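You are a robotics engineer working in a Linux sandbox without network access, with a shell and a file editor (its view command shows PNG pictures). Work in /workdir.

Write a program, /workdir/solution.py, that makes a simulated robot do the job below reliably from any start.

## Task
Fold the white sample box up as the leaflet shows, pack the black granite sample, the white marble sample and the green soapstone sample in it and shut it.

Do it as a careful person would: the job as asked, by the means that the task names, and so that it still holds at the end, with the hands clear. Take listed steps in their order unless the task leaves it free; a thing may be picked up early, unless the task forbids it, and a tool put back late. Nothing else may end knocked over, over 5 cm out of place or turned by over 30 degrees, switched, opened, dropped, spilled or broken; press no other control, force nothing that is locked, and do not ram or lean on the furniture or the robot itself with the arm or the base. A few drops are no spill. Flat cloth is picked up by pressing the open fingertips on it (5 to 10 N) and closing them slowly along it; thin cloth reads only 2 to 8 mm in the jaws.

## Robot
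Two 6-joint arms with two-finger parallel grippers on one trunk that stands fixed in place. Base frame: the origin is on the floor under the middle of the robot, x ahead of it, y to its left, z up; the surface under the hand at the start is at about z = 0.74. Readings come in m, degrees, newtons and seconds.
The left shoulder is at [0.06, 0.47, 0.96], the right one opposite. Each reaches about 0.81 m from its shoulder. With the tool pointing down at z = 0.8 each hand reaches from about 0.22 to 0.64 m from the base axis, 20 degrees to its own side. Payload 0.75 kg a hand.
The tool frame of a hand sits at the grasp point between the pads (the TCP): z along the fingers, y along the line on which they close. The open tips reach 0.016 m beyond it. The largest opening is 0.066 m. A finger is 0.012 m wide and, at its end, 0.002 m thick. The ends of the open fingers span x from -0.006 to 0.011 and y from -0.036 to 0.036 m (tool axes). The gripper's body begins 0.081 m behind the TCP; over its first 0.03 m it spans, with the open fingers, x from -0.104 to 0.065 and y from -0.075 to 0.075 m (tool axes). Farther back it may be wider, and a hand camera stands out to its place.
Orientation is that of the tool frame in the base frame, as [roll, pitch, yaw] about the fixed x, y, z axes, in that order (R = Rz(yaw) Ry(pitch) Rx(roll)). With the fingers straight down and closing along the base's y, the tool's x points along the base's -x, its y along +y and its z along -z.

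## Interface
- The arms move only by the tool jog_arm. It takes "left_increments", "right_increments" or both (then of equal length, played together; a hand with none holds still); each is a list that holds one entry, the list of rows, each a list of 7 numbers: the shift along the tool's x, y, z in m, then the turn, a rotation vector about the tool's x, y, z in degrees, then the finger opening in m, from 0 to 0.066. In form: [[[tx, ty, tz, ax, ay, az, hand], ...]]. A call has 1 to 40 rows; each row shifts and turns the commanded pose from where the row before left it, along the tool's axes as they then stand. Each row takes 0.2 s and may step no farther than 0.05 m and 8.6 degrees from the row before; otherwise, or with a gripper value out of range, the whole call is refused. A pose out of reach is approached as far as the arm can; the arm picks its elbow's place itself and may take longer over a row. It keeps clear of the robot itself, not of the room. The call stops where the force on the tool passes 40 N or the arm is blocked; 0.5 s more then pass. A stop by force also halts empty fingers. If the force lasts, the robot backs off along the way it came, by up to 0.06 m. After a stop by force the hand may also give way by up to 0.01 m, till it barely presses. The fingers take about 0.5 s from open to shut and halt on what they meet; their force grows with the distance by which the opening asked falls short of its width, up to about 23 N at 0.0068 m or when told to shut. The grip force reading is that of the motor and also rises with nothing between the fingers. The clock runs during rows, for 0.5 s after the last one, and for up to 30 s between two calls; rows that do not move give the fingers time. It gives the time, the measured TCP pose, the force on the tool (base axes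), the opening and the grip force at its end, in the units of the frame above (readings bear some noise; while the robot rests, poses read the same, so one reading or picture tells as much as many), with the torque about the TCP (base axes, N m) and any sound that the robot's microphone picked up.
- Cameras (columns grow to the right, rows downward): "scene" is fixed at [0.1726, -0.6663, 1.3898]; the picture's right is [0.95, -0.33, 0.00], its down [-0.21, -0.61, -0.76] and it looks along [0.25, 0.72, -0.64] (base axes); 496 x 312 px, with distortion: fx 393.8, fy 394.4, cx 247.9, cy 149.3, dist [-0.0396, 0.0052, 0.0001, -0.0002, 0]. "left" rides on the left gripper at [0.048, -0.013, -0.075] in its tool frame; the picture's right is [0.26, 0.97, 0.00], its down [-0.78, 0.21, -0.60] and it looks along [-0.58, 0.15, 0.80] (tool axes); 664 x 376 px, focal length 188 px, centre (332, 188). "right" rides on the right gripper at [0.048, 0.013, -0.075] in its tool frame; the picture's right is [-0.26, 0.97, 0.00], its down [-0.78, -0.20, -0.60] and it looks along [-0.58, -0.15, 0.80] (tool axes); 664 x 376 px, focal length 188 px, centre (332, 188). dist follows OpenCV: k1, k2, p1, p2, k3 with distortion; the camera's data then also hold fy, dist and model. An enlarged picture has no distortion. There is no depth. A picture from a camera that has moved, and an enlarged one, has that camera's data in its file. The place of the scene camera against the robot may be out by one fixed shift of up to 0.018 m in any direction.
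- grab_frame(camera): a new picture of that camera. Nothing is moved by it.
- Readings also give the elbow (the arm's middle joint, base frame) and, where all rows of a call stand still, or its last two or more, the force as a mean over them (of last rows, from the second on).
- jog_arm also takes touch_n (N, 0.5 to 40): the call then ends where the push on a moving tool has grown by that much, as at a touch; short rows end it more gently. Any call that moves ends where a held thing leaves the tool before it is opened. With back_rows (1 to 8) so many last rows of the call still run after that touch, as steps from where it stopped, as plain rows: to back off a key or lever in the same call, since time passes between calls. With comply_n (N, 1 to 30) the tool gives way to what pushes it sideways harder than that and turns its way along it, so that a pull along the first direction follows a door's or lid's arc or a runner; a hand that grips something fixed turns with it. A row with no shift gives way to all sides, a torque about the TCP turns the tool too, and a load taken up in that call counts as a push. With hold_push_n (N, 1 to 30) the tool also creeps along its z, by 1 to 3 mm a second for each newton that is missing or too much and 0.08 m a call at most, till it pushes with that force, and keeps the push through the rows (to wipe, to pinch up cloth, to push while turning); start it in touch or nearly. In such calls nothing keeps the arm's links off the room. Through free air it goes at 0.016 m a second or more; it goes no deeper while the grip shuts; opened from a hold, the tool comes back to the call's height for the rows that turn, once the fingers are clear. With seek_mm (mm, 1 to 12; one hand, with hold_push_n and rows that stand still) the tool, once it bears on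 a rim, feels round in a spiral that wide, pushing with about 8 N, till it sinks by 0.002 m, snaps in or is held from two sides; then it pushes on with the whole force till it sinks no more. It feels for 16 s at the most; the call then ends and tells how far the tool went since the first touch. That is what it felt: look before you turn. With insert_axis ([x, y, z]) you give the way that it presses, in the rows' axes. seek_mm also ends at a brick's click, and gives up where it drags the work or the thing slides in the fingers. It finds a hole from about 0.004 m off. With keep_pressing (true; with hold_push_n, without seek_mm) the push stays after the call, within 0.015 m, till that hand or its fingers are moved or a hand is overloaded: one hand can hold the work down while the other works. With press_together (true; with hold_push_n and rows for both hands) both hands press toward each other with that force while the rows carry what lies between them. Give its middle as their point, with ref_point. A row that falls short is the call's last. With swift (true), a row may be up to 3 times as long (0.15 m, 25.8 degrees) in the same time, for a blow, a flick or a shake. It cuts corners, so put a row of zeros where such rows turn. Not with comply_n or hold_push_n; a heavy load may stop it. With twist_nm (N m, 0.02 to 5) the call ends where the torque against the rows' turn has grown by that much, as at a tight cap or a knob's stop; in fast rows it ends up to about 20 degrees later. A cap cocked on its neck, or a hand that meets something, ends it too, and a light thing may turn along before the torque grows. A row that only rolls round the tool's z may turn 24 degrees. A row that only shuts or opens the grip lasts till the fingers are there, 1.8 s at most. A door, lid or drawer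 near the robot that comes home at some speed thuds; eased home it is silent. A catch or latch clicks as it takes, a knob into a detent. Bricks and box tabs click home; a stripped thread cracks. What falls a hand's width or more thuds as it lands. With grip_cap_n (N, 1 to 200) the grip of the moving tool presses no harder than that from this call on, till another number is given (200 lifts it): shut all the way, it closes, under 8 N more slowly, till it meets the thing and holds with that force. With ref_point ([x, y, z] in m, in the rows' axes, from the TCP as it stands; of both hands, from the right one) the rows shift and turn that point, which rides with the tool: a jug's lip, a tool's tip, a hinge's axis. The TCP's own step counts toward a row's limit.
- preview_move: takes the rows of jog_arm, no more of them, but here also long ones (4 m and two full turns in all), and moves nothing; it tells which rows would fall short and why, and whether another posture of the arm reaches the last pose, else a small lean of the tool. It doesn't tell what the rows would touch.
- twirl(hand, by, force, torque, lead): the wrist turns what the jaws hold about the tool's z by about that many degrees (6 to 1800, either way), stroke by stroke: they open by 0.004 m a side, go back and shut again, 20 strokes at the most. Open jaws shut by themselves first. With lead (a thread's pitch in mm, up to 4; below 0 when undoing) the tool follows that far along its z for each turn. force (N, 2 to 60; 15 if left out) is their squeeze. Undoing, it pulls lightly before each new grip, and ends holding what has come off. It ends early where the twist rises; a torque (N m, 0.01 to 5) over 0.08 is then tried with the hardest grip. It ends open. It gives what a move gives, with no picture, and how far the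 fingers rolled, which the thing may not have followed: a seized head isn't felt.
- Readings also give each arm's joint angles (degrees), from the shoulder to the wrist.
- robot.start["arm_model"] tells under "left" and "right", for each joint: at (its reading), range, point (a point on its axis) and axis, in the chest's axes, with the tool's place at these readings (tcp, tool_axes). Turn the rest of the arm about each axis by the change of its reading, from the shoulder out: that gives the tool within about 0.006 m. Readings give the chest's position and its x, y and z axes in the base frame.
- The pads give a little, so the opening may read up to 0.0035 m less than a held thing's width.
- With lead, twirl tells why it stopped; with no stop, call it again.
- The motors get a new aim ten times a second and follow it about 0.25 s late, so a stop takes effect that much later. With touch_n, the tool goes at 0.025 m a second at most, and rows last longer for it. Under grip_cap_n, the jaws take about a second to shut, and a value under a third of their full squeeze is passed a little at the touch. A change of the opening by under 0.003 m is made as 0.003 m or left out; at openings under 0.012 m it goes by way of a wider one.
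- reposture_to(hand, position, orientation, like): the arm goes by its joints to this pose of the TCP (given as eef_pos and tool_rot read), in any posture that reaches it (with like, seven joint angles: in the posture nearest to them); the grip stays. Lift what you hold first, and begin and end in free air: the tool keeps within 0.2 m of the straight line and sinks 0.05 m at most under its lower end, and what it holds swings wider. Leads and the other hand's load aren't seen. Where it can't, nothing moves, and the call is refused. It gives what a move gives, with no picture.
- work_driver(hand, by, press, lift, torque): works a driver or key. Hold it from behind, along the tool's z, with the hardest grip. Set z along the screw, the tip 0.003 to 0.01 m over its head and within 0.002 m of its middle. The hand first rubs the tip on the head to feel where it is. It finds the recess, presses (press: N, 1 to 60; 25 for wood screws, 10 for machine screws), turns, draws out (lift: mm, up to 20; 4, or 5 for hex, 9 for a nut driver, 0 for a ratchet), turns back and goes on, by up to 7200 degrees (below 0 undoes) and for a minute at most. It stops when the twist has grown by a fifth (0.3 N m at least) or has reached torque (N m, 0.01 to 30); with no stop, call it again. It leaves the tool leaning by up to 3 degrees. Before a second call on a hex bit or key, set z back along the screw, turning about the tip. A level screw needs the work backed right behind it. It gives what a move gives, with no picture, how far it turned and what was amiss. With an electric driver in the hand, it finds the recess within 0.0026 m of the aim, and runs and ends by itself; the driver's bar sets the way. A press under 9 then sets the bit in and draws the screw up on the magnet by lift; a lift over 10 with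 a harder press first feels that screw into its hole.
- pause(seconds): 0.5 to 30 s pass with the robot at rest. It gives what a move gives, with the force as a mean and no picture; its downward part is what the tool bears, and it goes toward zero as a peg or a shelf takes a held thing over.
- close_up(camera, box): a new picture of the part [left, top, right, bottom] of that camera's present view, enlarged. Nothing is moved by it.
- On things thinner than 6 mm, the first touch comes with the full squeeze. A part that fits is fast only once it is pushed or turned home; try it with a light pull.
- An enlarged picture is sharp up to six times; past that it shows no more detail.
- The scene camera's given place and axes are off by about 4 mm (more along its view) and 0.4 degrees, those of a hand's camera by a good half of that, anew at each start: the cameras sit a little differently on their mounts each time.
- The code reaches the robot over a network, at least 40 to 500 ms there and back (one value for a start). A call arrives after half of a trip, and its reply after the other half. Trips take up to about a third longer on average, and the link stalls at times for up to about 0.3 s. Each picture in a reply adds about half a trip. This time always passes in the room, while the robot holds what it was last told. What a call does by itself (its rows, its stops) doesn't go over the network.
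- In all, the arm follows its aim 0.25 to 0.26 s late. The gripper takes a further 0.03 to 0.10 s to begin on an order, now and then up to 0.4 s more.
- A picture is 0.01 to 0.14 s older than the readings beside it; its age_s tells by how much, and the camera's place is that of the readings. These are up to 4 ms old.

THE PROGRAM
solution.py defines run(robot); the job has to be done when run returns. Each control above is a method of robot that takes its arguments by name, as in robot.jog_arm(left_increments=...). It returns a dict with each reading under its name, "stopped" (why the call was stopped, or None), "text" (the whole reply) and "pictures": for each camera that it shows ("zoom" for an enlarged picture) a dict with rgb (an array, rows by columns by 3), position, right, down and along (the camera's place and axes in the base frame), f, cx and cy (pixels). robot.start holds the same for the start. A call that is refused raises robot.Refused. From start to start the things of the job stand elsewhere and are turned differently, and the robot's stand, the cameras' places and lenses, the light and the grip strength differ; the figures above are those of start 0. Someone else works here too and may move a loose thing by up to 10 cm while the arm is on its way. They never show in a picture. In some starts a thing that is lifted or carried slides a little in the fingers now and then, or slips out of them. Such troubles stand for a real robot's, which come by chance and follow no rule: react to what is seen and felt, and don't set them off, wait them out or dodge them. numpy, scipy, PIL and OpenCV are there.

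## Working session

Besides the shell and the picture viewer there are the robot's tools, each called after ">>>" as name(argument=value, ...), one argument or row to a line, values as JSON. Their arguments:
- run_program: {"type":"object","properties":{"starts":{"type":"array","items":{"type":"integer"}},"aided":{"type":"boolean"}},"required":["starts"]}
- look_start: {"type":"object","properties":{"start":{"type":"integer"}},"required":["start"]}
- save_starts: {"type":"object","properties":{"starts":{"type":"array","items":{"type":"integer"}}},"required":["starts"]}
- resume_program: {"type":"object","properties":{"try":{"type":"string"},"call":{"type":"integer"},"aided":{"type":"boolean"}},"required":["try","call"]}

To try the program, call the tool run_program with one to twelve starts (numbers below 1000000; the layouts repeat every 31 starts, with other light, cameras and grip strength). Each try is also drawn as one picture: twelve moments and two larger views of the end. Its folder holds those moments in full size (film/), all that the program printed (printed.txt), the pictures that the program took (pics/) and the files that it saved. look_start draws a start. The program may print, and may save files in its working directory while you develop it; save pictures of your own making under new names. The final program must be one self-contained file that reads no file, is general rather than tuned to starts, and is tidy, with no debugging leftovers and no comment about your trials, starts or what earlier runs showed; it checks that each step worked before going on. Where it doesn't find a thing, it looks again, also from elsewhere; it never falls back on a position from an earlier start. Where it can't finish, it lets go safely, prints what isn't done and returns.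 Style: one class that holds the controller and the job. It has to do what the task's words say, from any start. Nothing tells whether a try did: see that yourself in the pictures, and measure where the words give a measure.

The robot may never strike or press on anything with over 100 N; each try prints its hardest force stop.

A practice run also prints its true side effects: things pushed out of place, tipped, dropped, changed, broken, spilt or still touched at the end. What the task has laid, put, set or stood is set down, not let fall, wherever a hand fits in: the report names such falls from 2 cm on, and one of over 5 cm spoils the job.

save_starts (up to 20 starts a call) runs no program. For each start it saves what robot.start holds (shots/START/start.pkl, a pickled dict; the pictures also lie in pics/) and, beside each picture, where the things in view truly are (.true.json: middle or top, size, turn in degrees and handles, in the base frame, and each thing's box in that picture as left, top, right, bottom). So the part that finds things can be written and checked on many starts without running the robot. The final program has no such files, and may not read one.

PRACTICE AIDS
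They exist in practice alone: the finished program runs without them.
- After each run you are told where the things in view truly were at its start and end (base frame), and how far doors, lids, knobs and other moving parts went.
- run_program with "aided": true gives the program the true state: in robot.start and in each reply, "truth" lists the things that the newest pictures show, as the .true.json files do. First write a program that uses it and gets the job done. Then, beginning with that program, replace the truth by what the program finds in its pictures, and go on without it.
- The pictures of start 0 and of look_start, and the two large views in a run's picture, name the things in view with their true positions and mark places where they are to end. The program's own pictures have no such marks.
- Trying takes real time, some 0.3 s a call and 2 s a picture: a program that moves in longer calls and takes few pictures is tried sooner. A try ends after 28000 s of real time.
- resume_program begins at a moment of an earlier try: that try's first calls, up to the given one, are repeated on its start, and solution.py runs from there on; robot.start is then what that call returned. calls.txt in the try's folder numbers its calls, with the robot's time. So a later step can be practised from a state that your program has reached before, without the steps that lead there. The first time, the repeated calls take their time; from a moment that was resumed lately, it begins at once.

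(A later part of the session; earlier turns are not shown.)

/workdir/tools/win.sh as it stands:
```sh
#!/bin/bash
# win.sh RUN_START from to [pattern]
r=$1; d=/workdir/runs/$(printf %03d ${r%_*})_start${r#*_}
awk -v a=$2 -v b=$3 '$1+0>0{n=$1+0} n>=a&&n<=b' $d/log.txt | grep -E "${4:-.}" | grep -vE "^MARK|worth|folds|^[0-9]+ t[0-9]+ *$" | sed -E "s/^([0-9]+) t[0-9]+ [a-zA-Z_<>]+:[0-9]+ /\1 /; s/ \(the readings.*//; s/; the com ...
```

```bash
cd /workdir && cat tools/dev.py tools/b.py
```

```text
import pickle
np.set_printoptions(precision=1, suppress=True, linewidth=200)
SHORT = {"front": "front wall", "top": "wall top", "inner": "inner wall", "back": "back wall", "lid": "lid", "flap": "lid flap"}
for _e, _w in (("R", "right"), ("L", "left")):
    SHORT.update({"side" + _e: _w + " side", "front ear" + _e: _w + " front ear", "back ear" + _e: _w + " back ear", "wing" + _e: _w + " lid wing"})


LOG = open("log.txt", "w")
def log(*a): print(*a, file=LOG, flush=True)


class Spy:
    def __init__(s, robot):
        s.r, s.start, s.Refused, s.n, s.truth, s.job, s.last = robot, robot.start, robot.Refused, 0, {}, None, {}
        s.rec = []; s.keep(robot.start)
    def keep(s, r):
        s.fresh = set()
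        for t in r.get("truth") or []:
            s.truth[t["name"]] = t; s.fresh.add(t["name"])
        if "t" in r: s.t = r["t"]
    def __getattr__(s, name):
        def call(**k):
            r = getattr(s.r, name)(**k); s.n += 1; s.keep(r)
            import sys
            f, who = sys._getframe(1), []
            while f and len(who) < 2:
                if f.f_code.co_name not in ("play", "move_both", "move", "sweep_through", "take", "run", "<module>", "<dictcomp>", "<listcomp>"): who.append((f.f_code.co_name, f.f_lineno))
                f = f.f_back
            o = f"{s.n} t{s.t:.0f} " + (f"{who[1][0]}:{who[1][1]} {who[0][0]}" if len(who) > 1 else "")
            j = s.job
            for h in HANDS:
                if h + "_increments" in k and j is not None:
                    back = np.linalg.inv(j.box()); q = j.solve(h, j.read_pose(r, h))[0]
                    tip = carry(back @ j.true_chain(h, q)[0], TIP); want = carry(back @ j.true_chain(h, j.goal[h])[0], TIP)
                    s.rec.append(dict(n=s.n, h=h, q=q, cmd=j.solve(h, j.command[h])[0], goal=j.goal[h].copy(), load=j.load[h].copy(), head=j.heading[h].copy(), band=j.band[h].copy(), F=r[h + "_wrist_force"], M=r[h + "_moment"], stopped=r["stopped"], gap=r[h + "_finger_gap"], grip=r[h + "_grip_force"]))
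                    fm = lambda v: ",".join("%.0f" % x for x in v)
                    o += f" {h[0].upper()} tip {fm(tip / MM)} miss {fm((tip - want) / MM)} F {fm(back[:3, :3] @ r[h + '_wrist_force'])} g{r[h + '_finger_gap'] / MM:.1f}"
            if "camera" in k: o += " " + k["camera"]
            now = {n: s.truth["white sample box " + w]["now"] for n, w in SHORT.items() if "white sample box " + w in s.fresh}
            o += "".join(f" {n}={v:.1f}" for n, v in now.items() if abs(v - s.last.get(n, 0)) > .8)
            s.last.update({n: v for n, v in now.items() if abs(v - s.last.get(n, 0)) > .8})
            b = s.truth.get("white sample box")
            if b and (b["centre"][:2], b["yaw"], b["tilt"]) != s.last.get("box"):
                s.last["box"] = (b["centre"][:2], b["yaw"], b["tilt"]); o += f" box {b['centre'][0] * 1e3:.0f},{b['centre'][1] * 1e3:.0f},{b['yaw'] % 360:.0f}" + (f" tilt{b['tilt']}" if b["tilt"] else "")
            extra = [l for l in r["text"].split("\n") if l and l != "taken" and not l.startswith(("left_", "right_", "chest", "t:", "stops so far", "left joints", "right joints"))]
            log(o, ("!! " + " | ".join(extra)[:200]) if extra else "")
            return r
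        return call


class Dev(Job):
    SKIP = ("robot", "views", "reply", "marks", "edges", "skin", "corners", "blind")
    def __init__(s, robot):
        s.views, s.marks, s.stage = [], {}, 0
        super().__init__(Spy(robot)); s.robot.job = s
    def true_folds(s):
        return {n: s.robot.truth["white sample box " + w]["now"] for n, w in SHORT.items() if "white sample box " + w in s.robot.fresh}
    def true_box(s):
        b = s.robot.truth.get("white sample box")
        return b and (b["centre"], b["yaw"], b["tilt"])
    def take(s, hand):
        p = s.robot.grab_frame(camera=hand)["pictures"][hand]
        import cv2
        s.views.append(dict(n=s.robot.n, view=dict({k: v for k, v in p.items() if k != "rgb"}, hand=hand, png=cv2.imencode(".png", p["rgb"])[1]), state=s.state.copy(), cov=s.cov.astype("f4"), truth=s.true_folds(), box=s.true_box(), joints=dict(s.joints), gaps={h: s.opening(h) for h in HANDS}, clicks=s.clicks, stones=dict(s.stones), leaflet=s.leaflet, tstones={n: s.robot.truth.get(w) for n, w in STONES.items()}))
        return s.prepare(hand, p)
    def errors(s):
        t = s.true_box()
        if not t: return np.zeros(3), {}
        e = np.r_[(s.state[BOX_AT:BOX_AT + 2] - t[0][:2]) / MM, (s.state[BOX_AT + 2] / DEG - t[1] + 180) % 360 - 180]
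        return e, {n: round(s.fold(n) - a) for n, a in s.true_folds().items() if abs(s.fold(n) - a) > 2.5}
    def observe(s, v, *a):
        a, b = super().observe(v, *a)
        log("   seen %d/%d" % ((a & b).sum(), a.sum()), "v%d" % (len(s.views) - 1), *s.errors())
        return a, b
    def fit_box(s, view, outcomes=({},), *a, **k):
        s.views[-1].setdefault("fit", (s.state.copy(), s.cov.astype("f4"), outcomes, a))
        return super().fit_box(view, outcomes, *a, **k)
    def spot_stone(s, view, name, within=None):
        ok = super().spot_stone(view, name, within); t = s.robot.truth.get(STONES[name])
        if t and ok: p = s.stones[name]; log("     stone err", (p[:3, 3] - t["centre"]) / MM, round((np.arctan2(p[1, 0], p[0, 0]) / DEG - t["yaw"]) % 180 - 90))
        return ok
    def survey(s, hand, *o, **k):
        super().survey(hand, *o, **k)
        e, f = s.errors(); f = {n: d for n, d in f.items() if abs(d) > 8 and not (n in FRONT_EARS and s.fold("top") > 60)}
        if FIX and (f or np.hypot(*e[:2]) > 15):
            log("FIX", e, f); print("FIX", s.robot.n, e, f)
            for n in f: s.expect(n, s.true_folds()[n], 1)
            if np.hypot(*e[:2]) > 15: s.state[BOX_AT:BOX_AT + 3] -= e * (MM, MM, DEG); s.doubt_box(.002, .01)
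        log("   folds", {n: round(s.fold(n)) for n in NAMES if abs(s.fold(n)) > 2})
    def work(s, *tasks):
        def marked(step):
            def go(tries):
                s.note(s.robot.pause(seconds=.5)); s.mark(); return step(tries)
            return go
        super().work(*[(a, b, marked(c)) for a, b, c in tasks])
    def mark(s):
        import zlib
        s.marks[str(s.robot.n)] = (s.robot.n, zlib.compress(pickle.dumps({k: v for k, v in s.__dict__.items() if k not in s.SKIP}))); log("MARK", s.robot.n)
    def stages(s):
        def staged(k, f):
            def go(): s.stage = k; f()
            return go
        return [(w, staged(k, f)) for k, (w, f) in enumerate(super().stages())][s.stage:LAST]
    def dump(s):
        pickle.dump(dict(start={k: v for k, v in s.robot.start.items()}, views=s.views, rec=s.robot.rec, marks=s.marks, wood=s.wood), open("log.pkl", "wb"))


def run(robot, kind=Dev):
    import base64, zlib, time
    if RESUME:
        job = kind.__new__(kind)
        job.__dict__.update(pickle.loads(zlib.decompress(base64.b64decode(RESUME[1]))))
        job.robot, job.views, job.marks, job.edges, job.skin, job.corners = Spy(robot), [], {}, job.model_edges(), job.model_skin(), job.model_corners()
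        job.robot.n, job.reply, job.robot.job = RESUME[0], robot.start, job
        job.blind = {h: job.finger_mask(dict(hand=h, grey=np.zeros((376, 664)), focal=188., centre=np.array([331.5, 187.5]))) for h in HANDS}
    else:
        job = kind(robot)
    try:
        job.run()
        job.robot.pause(seconds=5); job.robot.grab_frame(camera="scene"); log("END", job.true_folds(), "cpu %.0f" % time.process_time())
    finally:
        job.dump()
    return job
"""b.py [fix] [last=N] [RUN_START mark]: builds solution.py with logging, optionally resuming at a mark."""
import sys,glob,pickle,base64,py_compile
src="".join(open(f).read() for f in sorted(glob.glob('/workdir/src/*.py')))
a=[x for x in sys.argv[1:] if x!='fix' and '=' not in x]; res=None; last=([int(x[5:]) for x in sys.argv if x.startswith('last=')]+[9])[0]
if a:
    r,_,st=a[0].partition('_'); d=glob.glob(f'/workdir/runs/{int(r):03d}_start{st or "*"}')[0]
    n,b=pickle.load(open(d+'/log.pkl','rb'))['marks'][a[1]]
    res=(n,base64.b64encode(b).decode()); print('resume',d,'call',n)
open('/workdir/solution.py','w').write(src+open('/workdir/tools/dev.py').read()+f"\nFIX = {'fix' in sys.argv}\nLAST = {last}\nRESUME = {res!r}\n")
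py_compile.compile('/workdir/solution.py',doraise=True)
```

```bash
cd /workdir && for s in 0 15 2 26; do echo "--- $s"; n=$(awk '$1+0>0{n=$1+0} /== tuck the inner wall down 0/{print n; exit}' runs/048_start$s/log.txt); bash tools/win.sh 48_$s $((n+14)) $((n+50)) "tuck|press|click|squeeze" | cut -c1-170 | head -22; done
```

```text
--- 0
194 clamp R tip 111,-5,9 miss -0,-1,-1 F 5,11,4 g60.1 
195 clamp R tip 110,-4,11 miss -2,-0,0 F -1,-3,0 g2.5 sideR=89.1 feR=85.6 box 406,51,173 
196 clamp R tip 110,-3,5 miss -1,1,-2 F -2,-3,21 g2.2 sideR=90.1 feR=86.7 box 406,51,174 
198 set_up left 
199 tuck L tip -20,-161,52 miss 0,1,-0 F -1,-0,4 g44.3 
200 tuck L tip -14,-66,56 miss 6,0,-4 F 10,-10,7 g43.9 front=91.5 top=31.7 inner=31.0 feR=110.3 sideL=78.2 feL=96.4 box 405,50,173 
201 tuck L tip -22,-70,12 miss -2,-5,-0 F 6,0,6 g40.3 front=88.6 top=96.9 inner=61.3 feR=89.5 sideL=90.0 feL=89.5 
202 tuck L tip -21,-66,4 miss -1,0,-1 F 7,-1,9 g36.4 box 406,51,174 
203 tuck L tip -20,-63,4 miss 0,3,-1 F -0,1,4 g27.7 box 406,53,175 
204 tuck L tip -20,-63,4 miss 0,3,-1 F 1,1,6 g24.5 top=94.6 inner=64.5 
205 tuck L tip -20,-65,4 miss 0,2,-1 F -3,2,2 g22.0 top=86.4 inner=76.8 sideL=89.1 
206 tuck L tip -20,-67,4 miss -0,0,-1 F 4,-2,4 g16.9 top=75.4 inner=94.2 
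207 set_gap L tip -21,-70,4 miss -1,-3,-1 F 4,-2,7 g8.6 front=90.0 top=71.2 inner=109.0 box 406,52,174 
208 tuck L tip -21,-70,3 miss -1,-3,-1 F 4,-3,15 g8.6 
209 tuck L tip -22,-49,7 miss -2,-2,-1 F 10,-9,3 g65.9 top=76.6 inner=102.2 box 405,49,173 
210 tuck L tip -20,-51,90 miss -0,-4,-8 F -1,1,-6 g65.9 top=77.4 
211 let_go R tip 109,-2,5 miss -2,2,-4 F -3,-5,-4 g2.2 inner=101.3 box 406,50,173 
213 let_go R tip 109,-3,62 miss -2,2,-5 F -1,0,-6 g49.7 
== click the tabs home 0
219 set_up left 
220 press_tabs L tip 1,-69,49 miss 1,-2,1 F 2,-2,11 g0.0 top=80.7 inner=98.3 box 407,49,173 !! heard: click, click
221 press_tabs L tip 2,-69,74 miss 2,-2,-4 F -0,1,-5 g0.0 
--- 15
216 clamp R tip 111,-5,12 miss -1,-1,1 F 1,7,3 g1.8 sideR=88.7 feR=85.1 box 408,52,164 
217 clamp R tip 111,-5,11 miss -1,-1,5 F 2,-0,22 g1.8 
219 set_up left 
220 tuck L tip -21,-167,50 miss -1,-0,1 F -2,-0,3 g43.7 
221 tuck L tip -14,-66,55 miss 6,0,-4 F 10,-8,6 g43.0 front=91.0 top=35.5 inner=28.3 feR=98.0 sideL=82.7 feL=93.9 
222 tuck L tip -20,-70,14 miss -0,-5,1 F 11,-1,7 g40.9 front=88.5 top=97.7 inner=56.3 sideR=89.9 feR=89.5 sideL=90.0 feL=89.5 
223 tuck L tip -19,-67,3 miss 1,-1,-2 F 7,-0,8 g36.7 inner=60.8 box 408,52,165 
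224 tuck L tip -18,-64,3 miss 2,3,-2 F 1,-0,4 g28.7 top=96.8 box 408,53,165 
225 tuck L tip -19,-65,3 miss 1,2,-2 F 8,-4,2 g22.0 top=86.8 inner=76.2 
226 tuck L tip -21,-69,3 miss -1,-2,-2 F -8,4,-0 g11.9 front=89.5 top=77.9 inner=101.0 box 409,52,165 !! left r2 held thing left the tool
== click the tabs home 0
236 set_up left 
237 press_tabs L tip 3,-68,48 miss 3,-1,0 F -0,1,13 g0.0 top=83.3 inner=95.8 box 410,52,165 !! heard: click, click
238 press_tabs L tip 2,-68,75 miss 2,-1,-3 F 1,0,-5 g0.0 
--- 2
214 clamp L tip -109,-5,11 miss 2,-1,1 F -2,4,3 g1.7 sideL=89.6 feL=85.9 box 407,-43,9 
215 clamp L tip -109,-5,11 miss 2,-1,5 F 3,-5,26 g1.7 box 406,-43,9 
217 set_up right 
218 tuck R tip 21,-161,53 miss 1,1,2 F 2,1,3 g44.1 
219 tuck R tip 14,-66,57 miss -6,0,-3 F -9,-9,8 g43.8 front=90.6 top=34.0 inner=29.9 sideR=88.2 feR=90.1 feL=90.1 
220 tuck R tip 20,-70,14 miss -0,-5,1 F -10,-3,6 g40.0 top=97.8 inner=57.9 sideR=90.0 box 406,-44,9 
221 tuck R tip 19,-67,5 miss -1,-1,-0 F -7,-2,7 g37.1 front=89.5 inner=59.8 box 407,-45,8 
222 tuck R tip 18,-65,5 miss -2,2,-0 F -8,-4,4 g28.4 front=88.6 top=96.8 box 407,-46,7 
223 tuck R tip 18,-66,4 miss -2,0,-1 F -0,2,5 g21.5 top=84.8 inner=79.2 
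224 tuck R tip 19,-69,4 miss -1,-2,-1 F -5,-3,5 g13.9 top=71.0 inner=102.8 box 407,-46,8 
225 tuck R tip 19,-70,4 miss -1,-3,-1 F -3,-2,5 g8.4 front=90.4 top=69.8 inner=110.3 box 407,-45,8 
226 set_gap R tip 19,-70,4 miss -1,-3,-1 F -3,-2,6 g8.4 
227 tuck R tip 19,-70,4 miss -1,-3,-1 F -3,-2,12 g8.4 box 407,-44,8 
228 tuck R tip 21,-50,10 miss 1,-3,2 F -11,-10,3 g66.1 inner=108.1 box 406,-44,9 
229 tuck R tip 19,-52,93 miss -1,-5,-5 F -0,-1,-6 g66.1 
230 let_go L tip -109,-5,10 miss 1,-1,1 F 3,-3,-3 g1.7 box 406,-43,8 
232 let_go L tip -111,-2,61 miss -2,2,-5 F 1,-0,-6 g49.6 
== click the tabs home 0
238 set_up right 
239 press_tabs R tip -2,-70,49 miss -2,-3,1 F -2,-2,14 g0.0 inner=107.1 box 407,-43,8 
240 press_tabs R tip -2,-70,49 miss -2,-3,1 F 1,1,20 g0.0 sideL=88.3 
241 press_tabs R tip -2,-70,49 miss -2,-3,1 F 4,3,28 g0.0 
--- 26
221 clamp R tip -114,-7,14 miss -2,-3,3 F -2,-4,3 g59.8 
222 clamp R tip -112,-5,10 miss -0,-1,-1 F -2,-7,-1 g1.8 front=42.5 sideL=90.0 feL=86.5 box 419,50,153 
223 clamp R tip -112,-4,10 miss -0,-0,3 F -3,-11,23 g1.8 
224 let_go R tip -111,-4,9 miss 0,0,-0 F 1,2,0 g1.8 box 418,50,152 
226 let_go R tip -111,0,56 miss 1,4,-11 F -1,-3,-4 g49.9 
230 clamp R tip 110,-0,5 miss -2,4,-5 F 2,9,5 g59.8 
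231 clamp R tip 109,-3,7 miss -3,1,-3 F -0,-3,-0 g1.8 sideR=88.9 feR=85.3 box 421,48,152 
232 clamp R tip 108,-3,7 miss -3,1,0 F -1,8,25 g1.8 
234 set_up left 
235 tuck L tip -22,-162,52 miss -2,2,1 F -1,1,2 g43.7 
236 tuck L tip -16,-65,55 miss 4,1,-5 F 14,-7,7 g43.2 front=90.6 top=27.7 inner=35.3 feR=90.1 sideL=87.1 feL=90.2 
237 tuck L tip -21,-70,15 miss -1,-4,3 F 13,2,8 g41.1 front=88.6 top=97.5 inner=60.4 sideR=89.9 sideL=90.0 
238 tuck L tip -18,-65,4 miss 2,2,-1 F 11,3,8 g37.2 top=96.6 inner=61.5 box 422,49,153 
239 tuck L tip -18,-61,3 miss 2,6,-2 F -8,2,7 g28.3 top=93.3 inner=63.3 box 422,51,153 
240 tuck L tip -18,-62,3 miss 2,4,-2 F 13,-4,3 g22.6 top=88.3 inner=74.0 box 422,50,153 
241 tuck L tip -19,-67,3 miss 1,-0,-2 F -3,1,1 g11.4 front=89.7 top=69.9 inner=107.6 !! left r2 held thing left the tool
== click the tabs home 0
253 set_up left 
```

```bash
cd /workdir && for s in 0 4 9; do echo "--- $s"; n=$(awk '$1+0>0{n=$1+0} /== tuck the inner wall down 0/{print n; exit}' runs/049_start$s/log.txt); echo mark after $n; bash tools/win.sh 49_$s $((n+1)) $((n+45)) "tuck|choose|station|seat" | cut -c1-170 | head -17; done; grep -n "tuck" runs/049_start0/log.txt | head
```

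```text
--- 0
mark after 185
 station [387.2 52. 167.2] [387.2 52. 167.2] 2.94 2.94
 choose right (0, 27, -1, 0) room 9.5 
190 clamp R tip -112,-3,8 miss -1,1,-2 F -4,-5,2 g60.1 
191 clamp R tip -110,-4,11 miss 1,-0,1 F 6,10,3 g2.9 front=42.5 sideL=87.2 feL=83.5 box 388,54,169 
192 clamp R tip -109,-3,5 miss 2,1,-2 F -9,-18,21 g2.9 sideL=89.3 feL=85.8 box 388,54,168 
193 let_go R tip -109,-1,5 miss 2,3,-4 F -6,-8,-5 g2.9 box 388,53,168 
195 let_go R tip -111,-2,62 miss 0,2,-5 F 3,2,-4 g50.0 
 choose right (-40, -18, 1, 0) room 7.1 
200 clamp R tip 109,-43,9 miss -2,2,-0 F 3,16,3 g60.1 
201 clamp R tip 110,-45,8 miss -2,-0,-1 F -3,-11,-1 g2.5 sideR=87.9 feR=84.1 box 388,52,167 
202 clamp R tip 110,-43,5 miss -1,1,-1 F -0,-0,19 g2.9 sideR=89.5 feR=85.9 box 388,52,168 
 choose left (-20, 18, 1) room 3.2 
204 set_up left 
205 tuck L tip -18,-164,54 miss -2,-0,1 F -1,-0,4 g43.9 
206 tuck L tip -19,-77,70 miss -3,-10,8 F 19,-19,22 g42.5 front=90.2 top=11.1 inner=19.3 feR=89.7 sideL=73.5 feL=92.5 box 387,47,166 
207 tuck L tip -35,-86,48 miss -19,-21,34 F -10,2,3 g44.3 front=91.1 inner=12.2 sideR=88.4 feR=102.9 box 387,44,164 !! left r9 force at 40 N
== tuck the inner wall down 1
--- 4
mark after 190
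 station [399.9 146.6 179.4] [399.9 146.6 179.4] 2.56 2.56
 choose left (-20, 9, 1, 5) room 1.5 
196 clamp L tip -115,17,17 miss -3,2,8 F -10,7,-2 g60.1 
197 clamp L tip -109,16,8 miss 2,0,-1 F -1,1,2 g3.1 front=42.8 sideL=92.0 feL=88.4 box 399,150,180 
198 clamp L tip -109,16,3 miss 2,0,-2 F 1,0,19 g2.2 box 398,150,180 
199 let_go L tip -109,16,5 miss 2,0,-3 F -2,1,-5 g2.1 box 399,150,179 tilt1 
201 let_go L tip -111,15,62 miss 0,-0,-3 F -6,6,-4 g49.6 
 choose right (0, -27, 1, 0) room 10.9 
204 clamp R tip 111,-4,9 miss -0,0,-1 F 8,15,3 g60.3 
205 clamp R tip 109,-5,12 miss -2,-1,1 F 3,5,-0 g2.1 sideR=89.1 feR=85.5 box 401,151,179 
206 clamp R tip 108,-4,11 miss -3,-0,5 F -8,-14,25 g2.0 
 choose left (-20, 0, 1) room 13.3 
208 set_up left 
209 tuck L tip -22,-160,58 miss -2,2,6 F -2,1,4 g43.5 
210 tuck L tip -17,-66,59 miss 3,0,-1 F 7,-9,6 g43.0 front=91.4 top=32.4 inner=25.4 feR=107.8 sideL=78.0 feL=96.4 box 400,151,179 
211 tuck L tip -21,-68,13 miss -1,-3,1 F 3,0,7 g41.2 front=90.1 top=97.8 inner=54.2 sideR=90.0 feR=89.7 sideL=90.3 feL=91.4 box 400,150,179 
212 tuck L tip -19,-67,4 miss 1,-0,-1 F 6,0,8 g37.1 top=96.9 inner=59.5 feL=89.6 box 400,151,180 
--- 9
mark after 184
 station [459.5 147.7 165.9] [420. 150. 187.] 1.84 2.65
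 choose left (0, -27, 1, 0) room 10.1 
190 slide L tip 110,-5,12 miss -1,-1,1 F 8,-5,4 g59.7 
191 slide L tip 111,-4,10 miss -0,-0,-0 F -1,0,3 g1.8 front=44.6 sideR=89.5 feR=86.2 box 460,152,166 
192 slide L tip 142,43,10 miss -3,-0,-0 F 3,-5,3 g1.8 box 422,154,186 
194 slide L tip 144,44,68 miss -1,1,-2 F 0,0,-5 g47.4 
 choose left (0, 9, -1, 0) room 16.9 
199 clamp L tip -111,-6,5 miss 1,-2,-4 F -15,13,-5 g59.4 
200 clamp L tip -109,-4,7 miss 2,0,-3 F -9,7,0 g2.4 front=42.7 sideL=88.4 feL=84.9 box 420,152,187 
201 clamp L tip -109,-4,3 miss 2,1,-2 F 13,-9,24 g2.7 sideL=89.3 feL=85.8 box 419,152,187 
202 let_go L tip -111,-3,3 miss 1,1,-5 F -5,6,-5 g2.4 box 421,152,186 
204 let_go L tip -111,-5,61 miss 0,-1,-5 F -0,1,-4 g49.8 
 choose right (0, -27, 1, 0) room 14.1 
207 clamp R tip 115,-3,8 miss 3,1,-3 F 8,10,4 g60.0 
208 clamp R tip 113,-3,6 miss 2,1,-4 F -1,-3,2 g1.8 sideR=89.3 feR=85.7 box 420,152,187 
209 clamp R tip 113,-3,6 miss 1,1,-1 F -8,-13,22 g1.8 
 choose left (-20, 0, 1) room 16.8 
321:== tuck the inner wall down 0
333:190 t562 tuck:1685 clamp R tip -112,-3,8 miss -1,1,-2 F -4,-5,2 g60.1 
334:191 t569 tuck:1685 clamp R tip -110,-4,11 miss 1,-0,1 F 6,10,3 g2.9 front=42.5 sideL=87.2 front earL=83.5 box 388,54,169 
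335:192 t570 tuck:1685 clamp R tip -109,-3,5 miss 2,1,-2 F -9,-18,21 g2.9 sideL=89.3 front earL=85.8 box 388,54,168 
336:193 t572 tuck:1686 let_go R tip -109,-1,5 miss 2,3,-4 F -6,-8,-5 g2.9 box 388,53,168 
338:195 t575 tuck:1686 let_go R tip -111,-2,62 miss 0,2,-5 F 3,2,-4 g50.0 
345:200 t595 tuck:1688 clamp R tip 109,-43,9 miss -2,2,-0 F 3,16,3 g60.1 
346:201 t603 tuck:1688 clamp R tip 110,-45,8 miss -2,-0,-1 F -3,-11,-1 g2.5 sideR=87.9 front earR=84.1 box 388,52,167 
347:202 t604 tuck:1688 clamp R tip 110,-43,5 miss -1,1,-1 F -0,-0,19 g2.9 sideR=89.5 front earR=85.9 box 388,52,168 
350:204 t606 tuck:1690 set_up left 
```

```bash
cd /workdir && bash tools/win.sh 49_4 212 222 | cut -c1-150; bash tools/win.sh 49_9 212 230 "tuck|seat|set_gap"| cut -c1-150; grep MARK runs/049_start{0,4,9}/log.txt | tr '\n' ' ' | sed 's/runs.049_start//g; s/.log.txt:MARK//g'
```

```text
212 tuck L tip -19,-67,4 miss 1,-0,-1 F 6,0,8 g37.1 top=96.9 inner=59.5 feL=89.6 box 400,151,180 
213 tuck L tip -19,-63,4 miss 1,4,-1 F 4,-1,3 g28.7 front=89.2 inner=58.0 box 400,153,180 
214 tuck L tip -19,-64,3 miss 1,3,-1 F -1,2,3 g24.4 top=94.5 inner=64.8 box 400,152,180 
215 tuck L tip -19,-64,3 miss 1,3,-2 F -1,2,4 g23.7 top=91.9 inner=68.4 
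216 tuck L tip -19,-65,3 miss 1,2,-2 F 2,2,5 g21.1 top=84.7 inner=79.4 sideL=89.2 
217 tuck L tip -19,-67,4 miss 1,0,-1 F 4,0,6 g18.5 top=78.6 inner=89.1 
218 tuck L tip -22,-53,13 miss -2,-6,0 F 9,-9,4 g64.7 front=76.3 top=52.2 inner=42.4 feR=88.6 sideL=80.2 feL=90.6 box 400,151,180 
219 tuck L tip -19,-47,91 miss 1,-0,-4 F -0,0,-6 g64.1 front=50.3 top=51.0 sideR=88.7 feR=86.1 sideL=78.8 feL=83.6 
220 let_go R tip 112,-7,16 miss 0,-3,6 F 5,15,2 g2.0 box 398,154,180 tilt1 
221 set_gap R tip 112,-7,16 miss 0,-4,6 F 2,3,0 g50.3 sideR=80.7 feR=81.3 box 398,154,179 
222 let_go R tip 114,-2,58 miss 2,1,-9 F -1,-3,-5 g50.3 
212 tuck L tip -20,-162,55 miss 0,2,4 F -0,1,4 g43.8 
213 tuck L tip -18,-64,59 miss 2,2,-1 F 8,-10,5 g43.5 front=91.3 top=34.7 inner=24.6 feR=104.8 sideL=74.3 feL=102.3 box 420,151,186 
214 tuck L tip -22,-68,14 miss -2,-3,2 F 7,-1,7 g39.9 front=88.5 top=97.8 inner=55.5 sideR=90.2 feR=89.5 sideL=90.2 feL=89.5 
215 tuck L tip -21,-66,4 miss -1,0,-1 F 5,-0,6 g36.6 inner=61.1 box 420,152,187 
216 tuck L tip -20,-63,4 miss -0,3,-0 F 4,-4,2 g28.2 top=96.8 inner=58.5 box 420,154,188 
217 tuck L tip -21,-64,5 miss -1,3,-0 F 4,-2,5 g23.7 top=91.1 inner=69.6 sideL=89.3 
218 tuck L tip -22,-67,5 miss -2,-0,-0 F 7,-6,4 g14.4 top=71.5 inner=101.5 sideL=88.3 box 420,153,187 
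219 tuck L tip -22,-68,5 miss -2,-1,-0 F -2,2,5 g8.7 front=90.4 top=70.0 inner=110.1 box 420,151,187 
220 tuck L tip -22,-68,5 miss -2,-1,-0 F -1,1,7 g8.4 
221 seat L tip -22,-65,13 miss -2,2,-3 F -1,2,-9 g16.2 front=89.1 top=72.8 inner=99.0 back=1.0 sideR=91.9 box 420,151,187 tilt4 
222 set_gap L tip -22,-65,13 miss -2,2,-3 F -6,6,-8 g15.6 
223 seat L tip -21,-66,8 miss -1,1,-0 F 0,0,4 g15.3 inner=99.9 back=0.1 box 420,152,187 tilt1 
224 seat L tip -21,-67,5 miss -1,0,-3 F 1,1,7 g15.0 sideR=90.8 box 419,152,187 
225 seat L tip -21,-67,3 miss -1,0,-5 F -2,4,11 g15.0 
226 set_gap L tip -21,-67,3 miss -1,0,-5 F -3,5,11 g15.0 
227 tuck L tip -26,-54,14 miss -6,-7,1 F 7,-9,4 g63.9 front=72.3 top=52.4 inner=57.2 sideL=84.4 feL=86.8 
228 tuck L tip -22,-48,94 miss -2,-1,-1 F -0,0,-5 g63.6 front=49.7 inner=56.3 feR=87.2 wingR=1.0 sideL=80.5 feL=79.3 box 420,152,187 
229 let_go R tip 114,-1,6 miss 3,3,-4 F 2,3,-2 g1.8 box 419,151,187 
230 set_gap R tip 113,-3,8 miss 2,2,-2 F -2,-3,-0 g49.8 sideR=79.9 feR=81.5 box 420,151,187 
0 17 0 43 0 44 0 75 0 85 0 99 0 115 0 139 0 153 0 186 0 216 4 16 4 43 4 55 4 87 4 98 4 112 4 127 4 142 4 166 4 191 4 226 4 253 4 286 4 315 9 15 9 40 9 52 9 85 9 86 9 101 9 112 9 136 9 160 9 185 9 235 9 262 9 289 9 316 
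```

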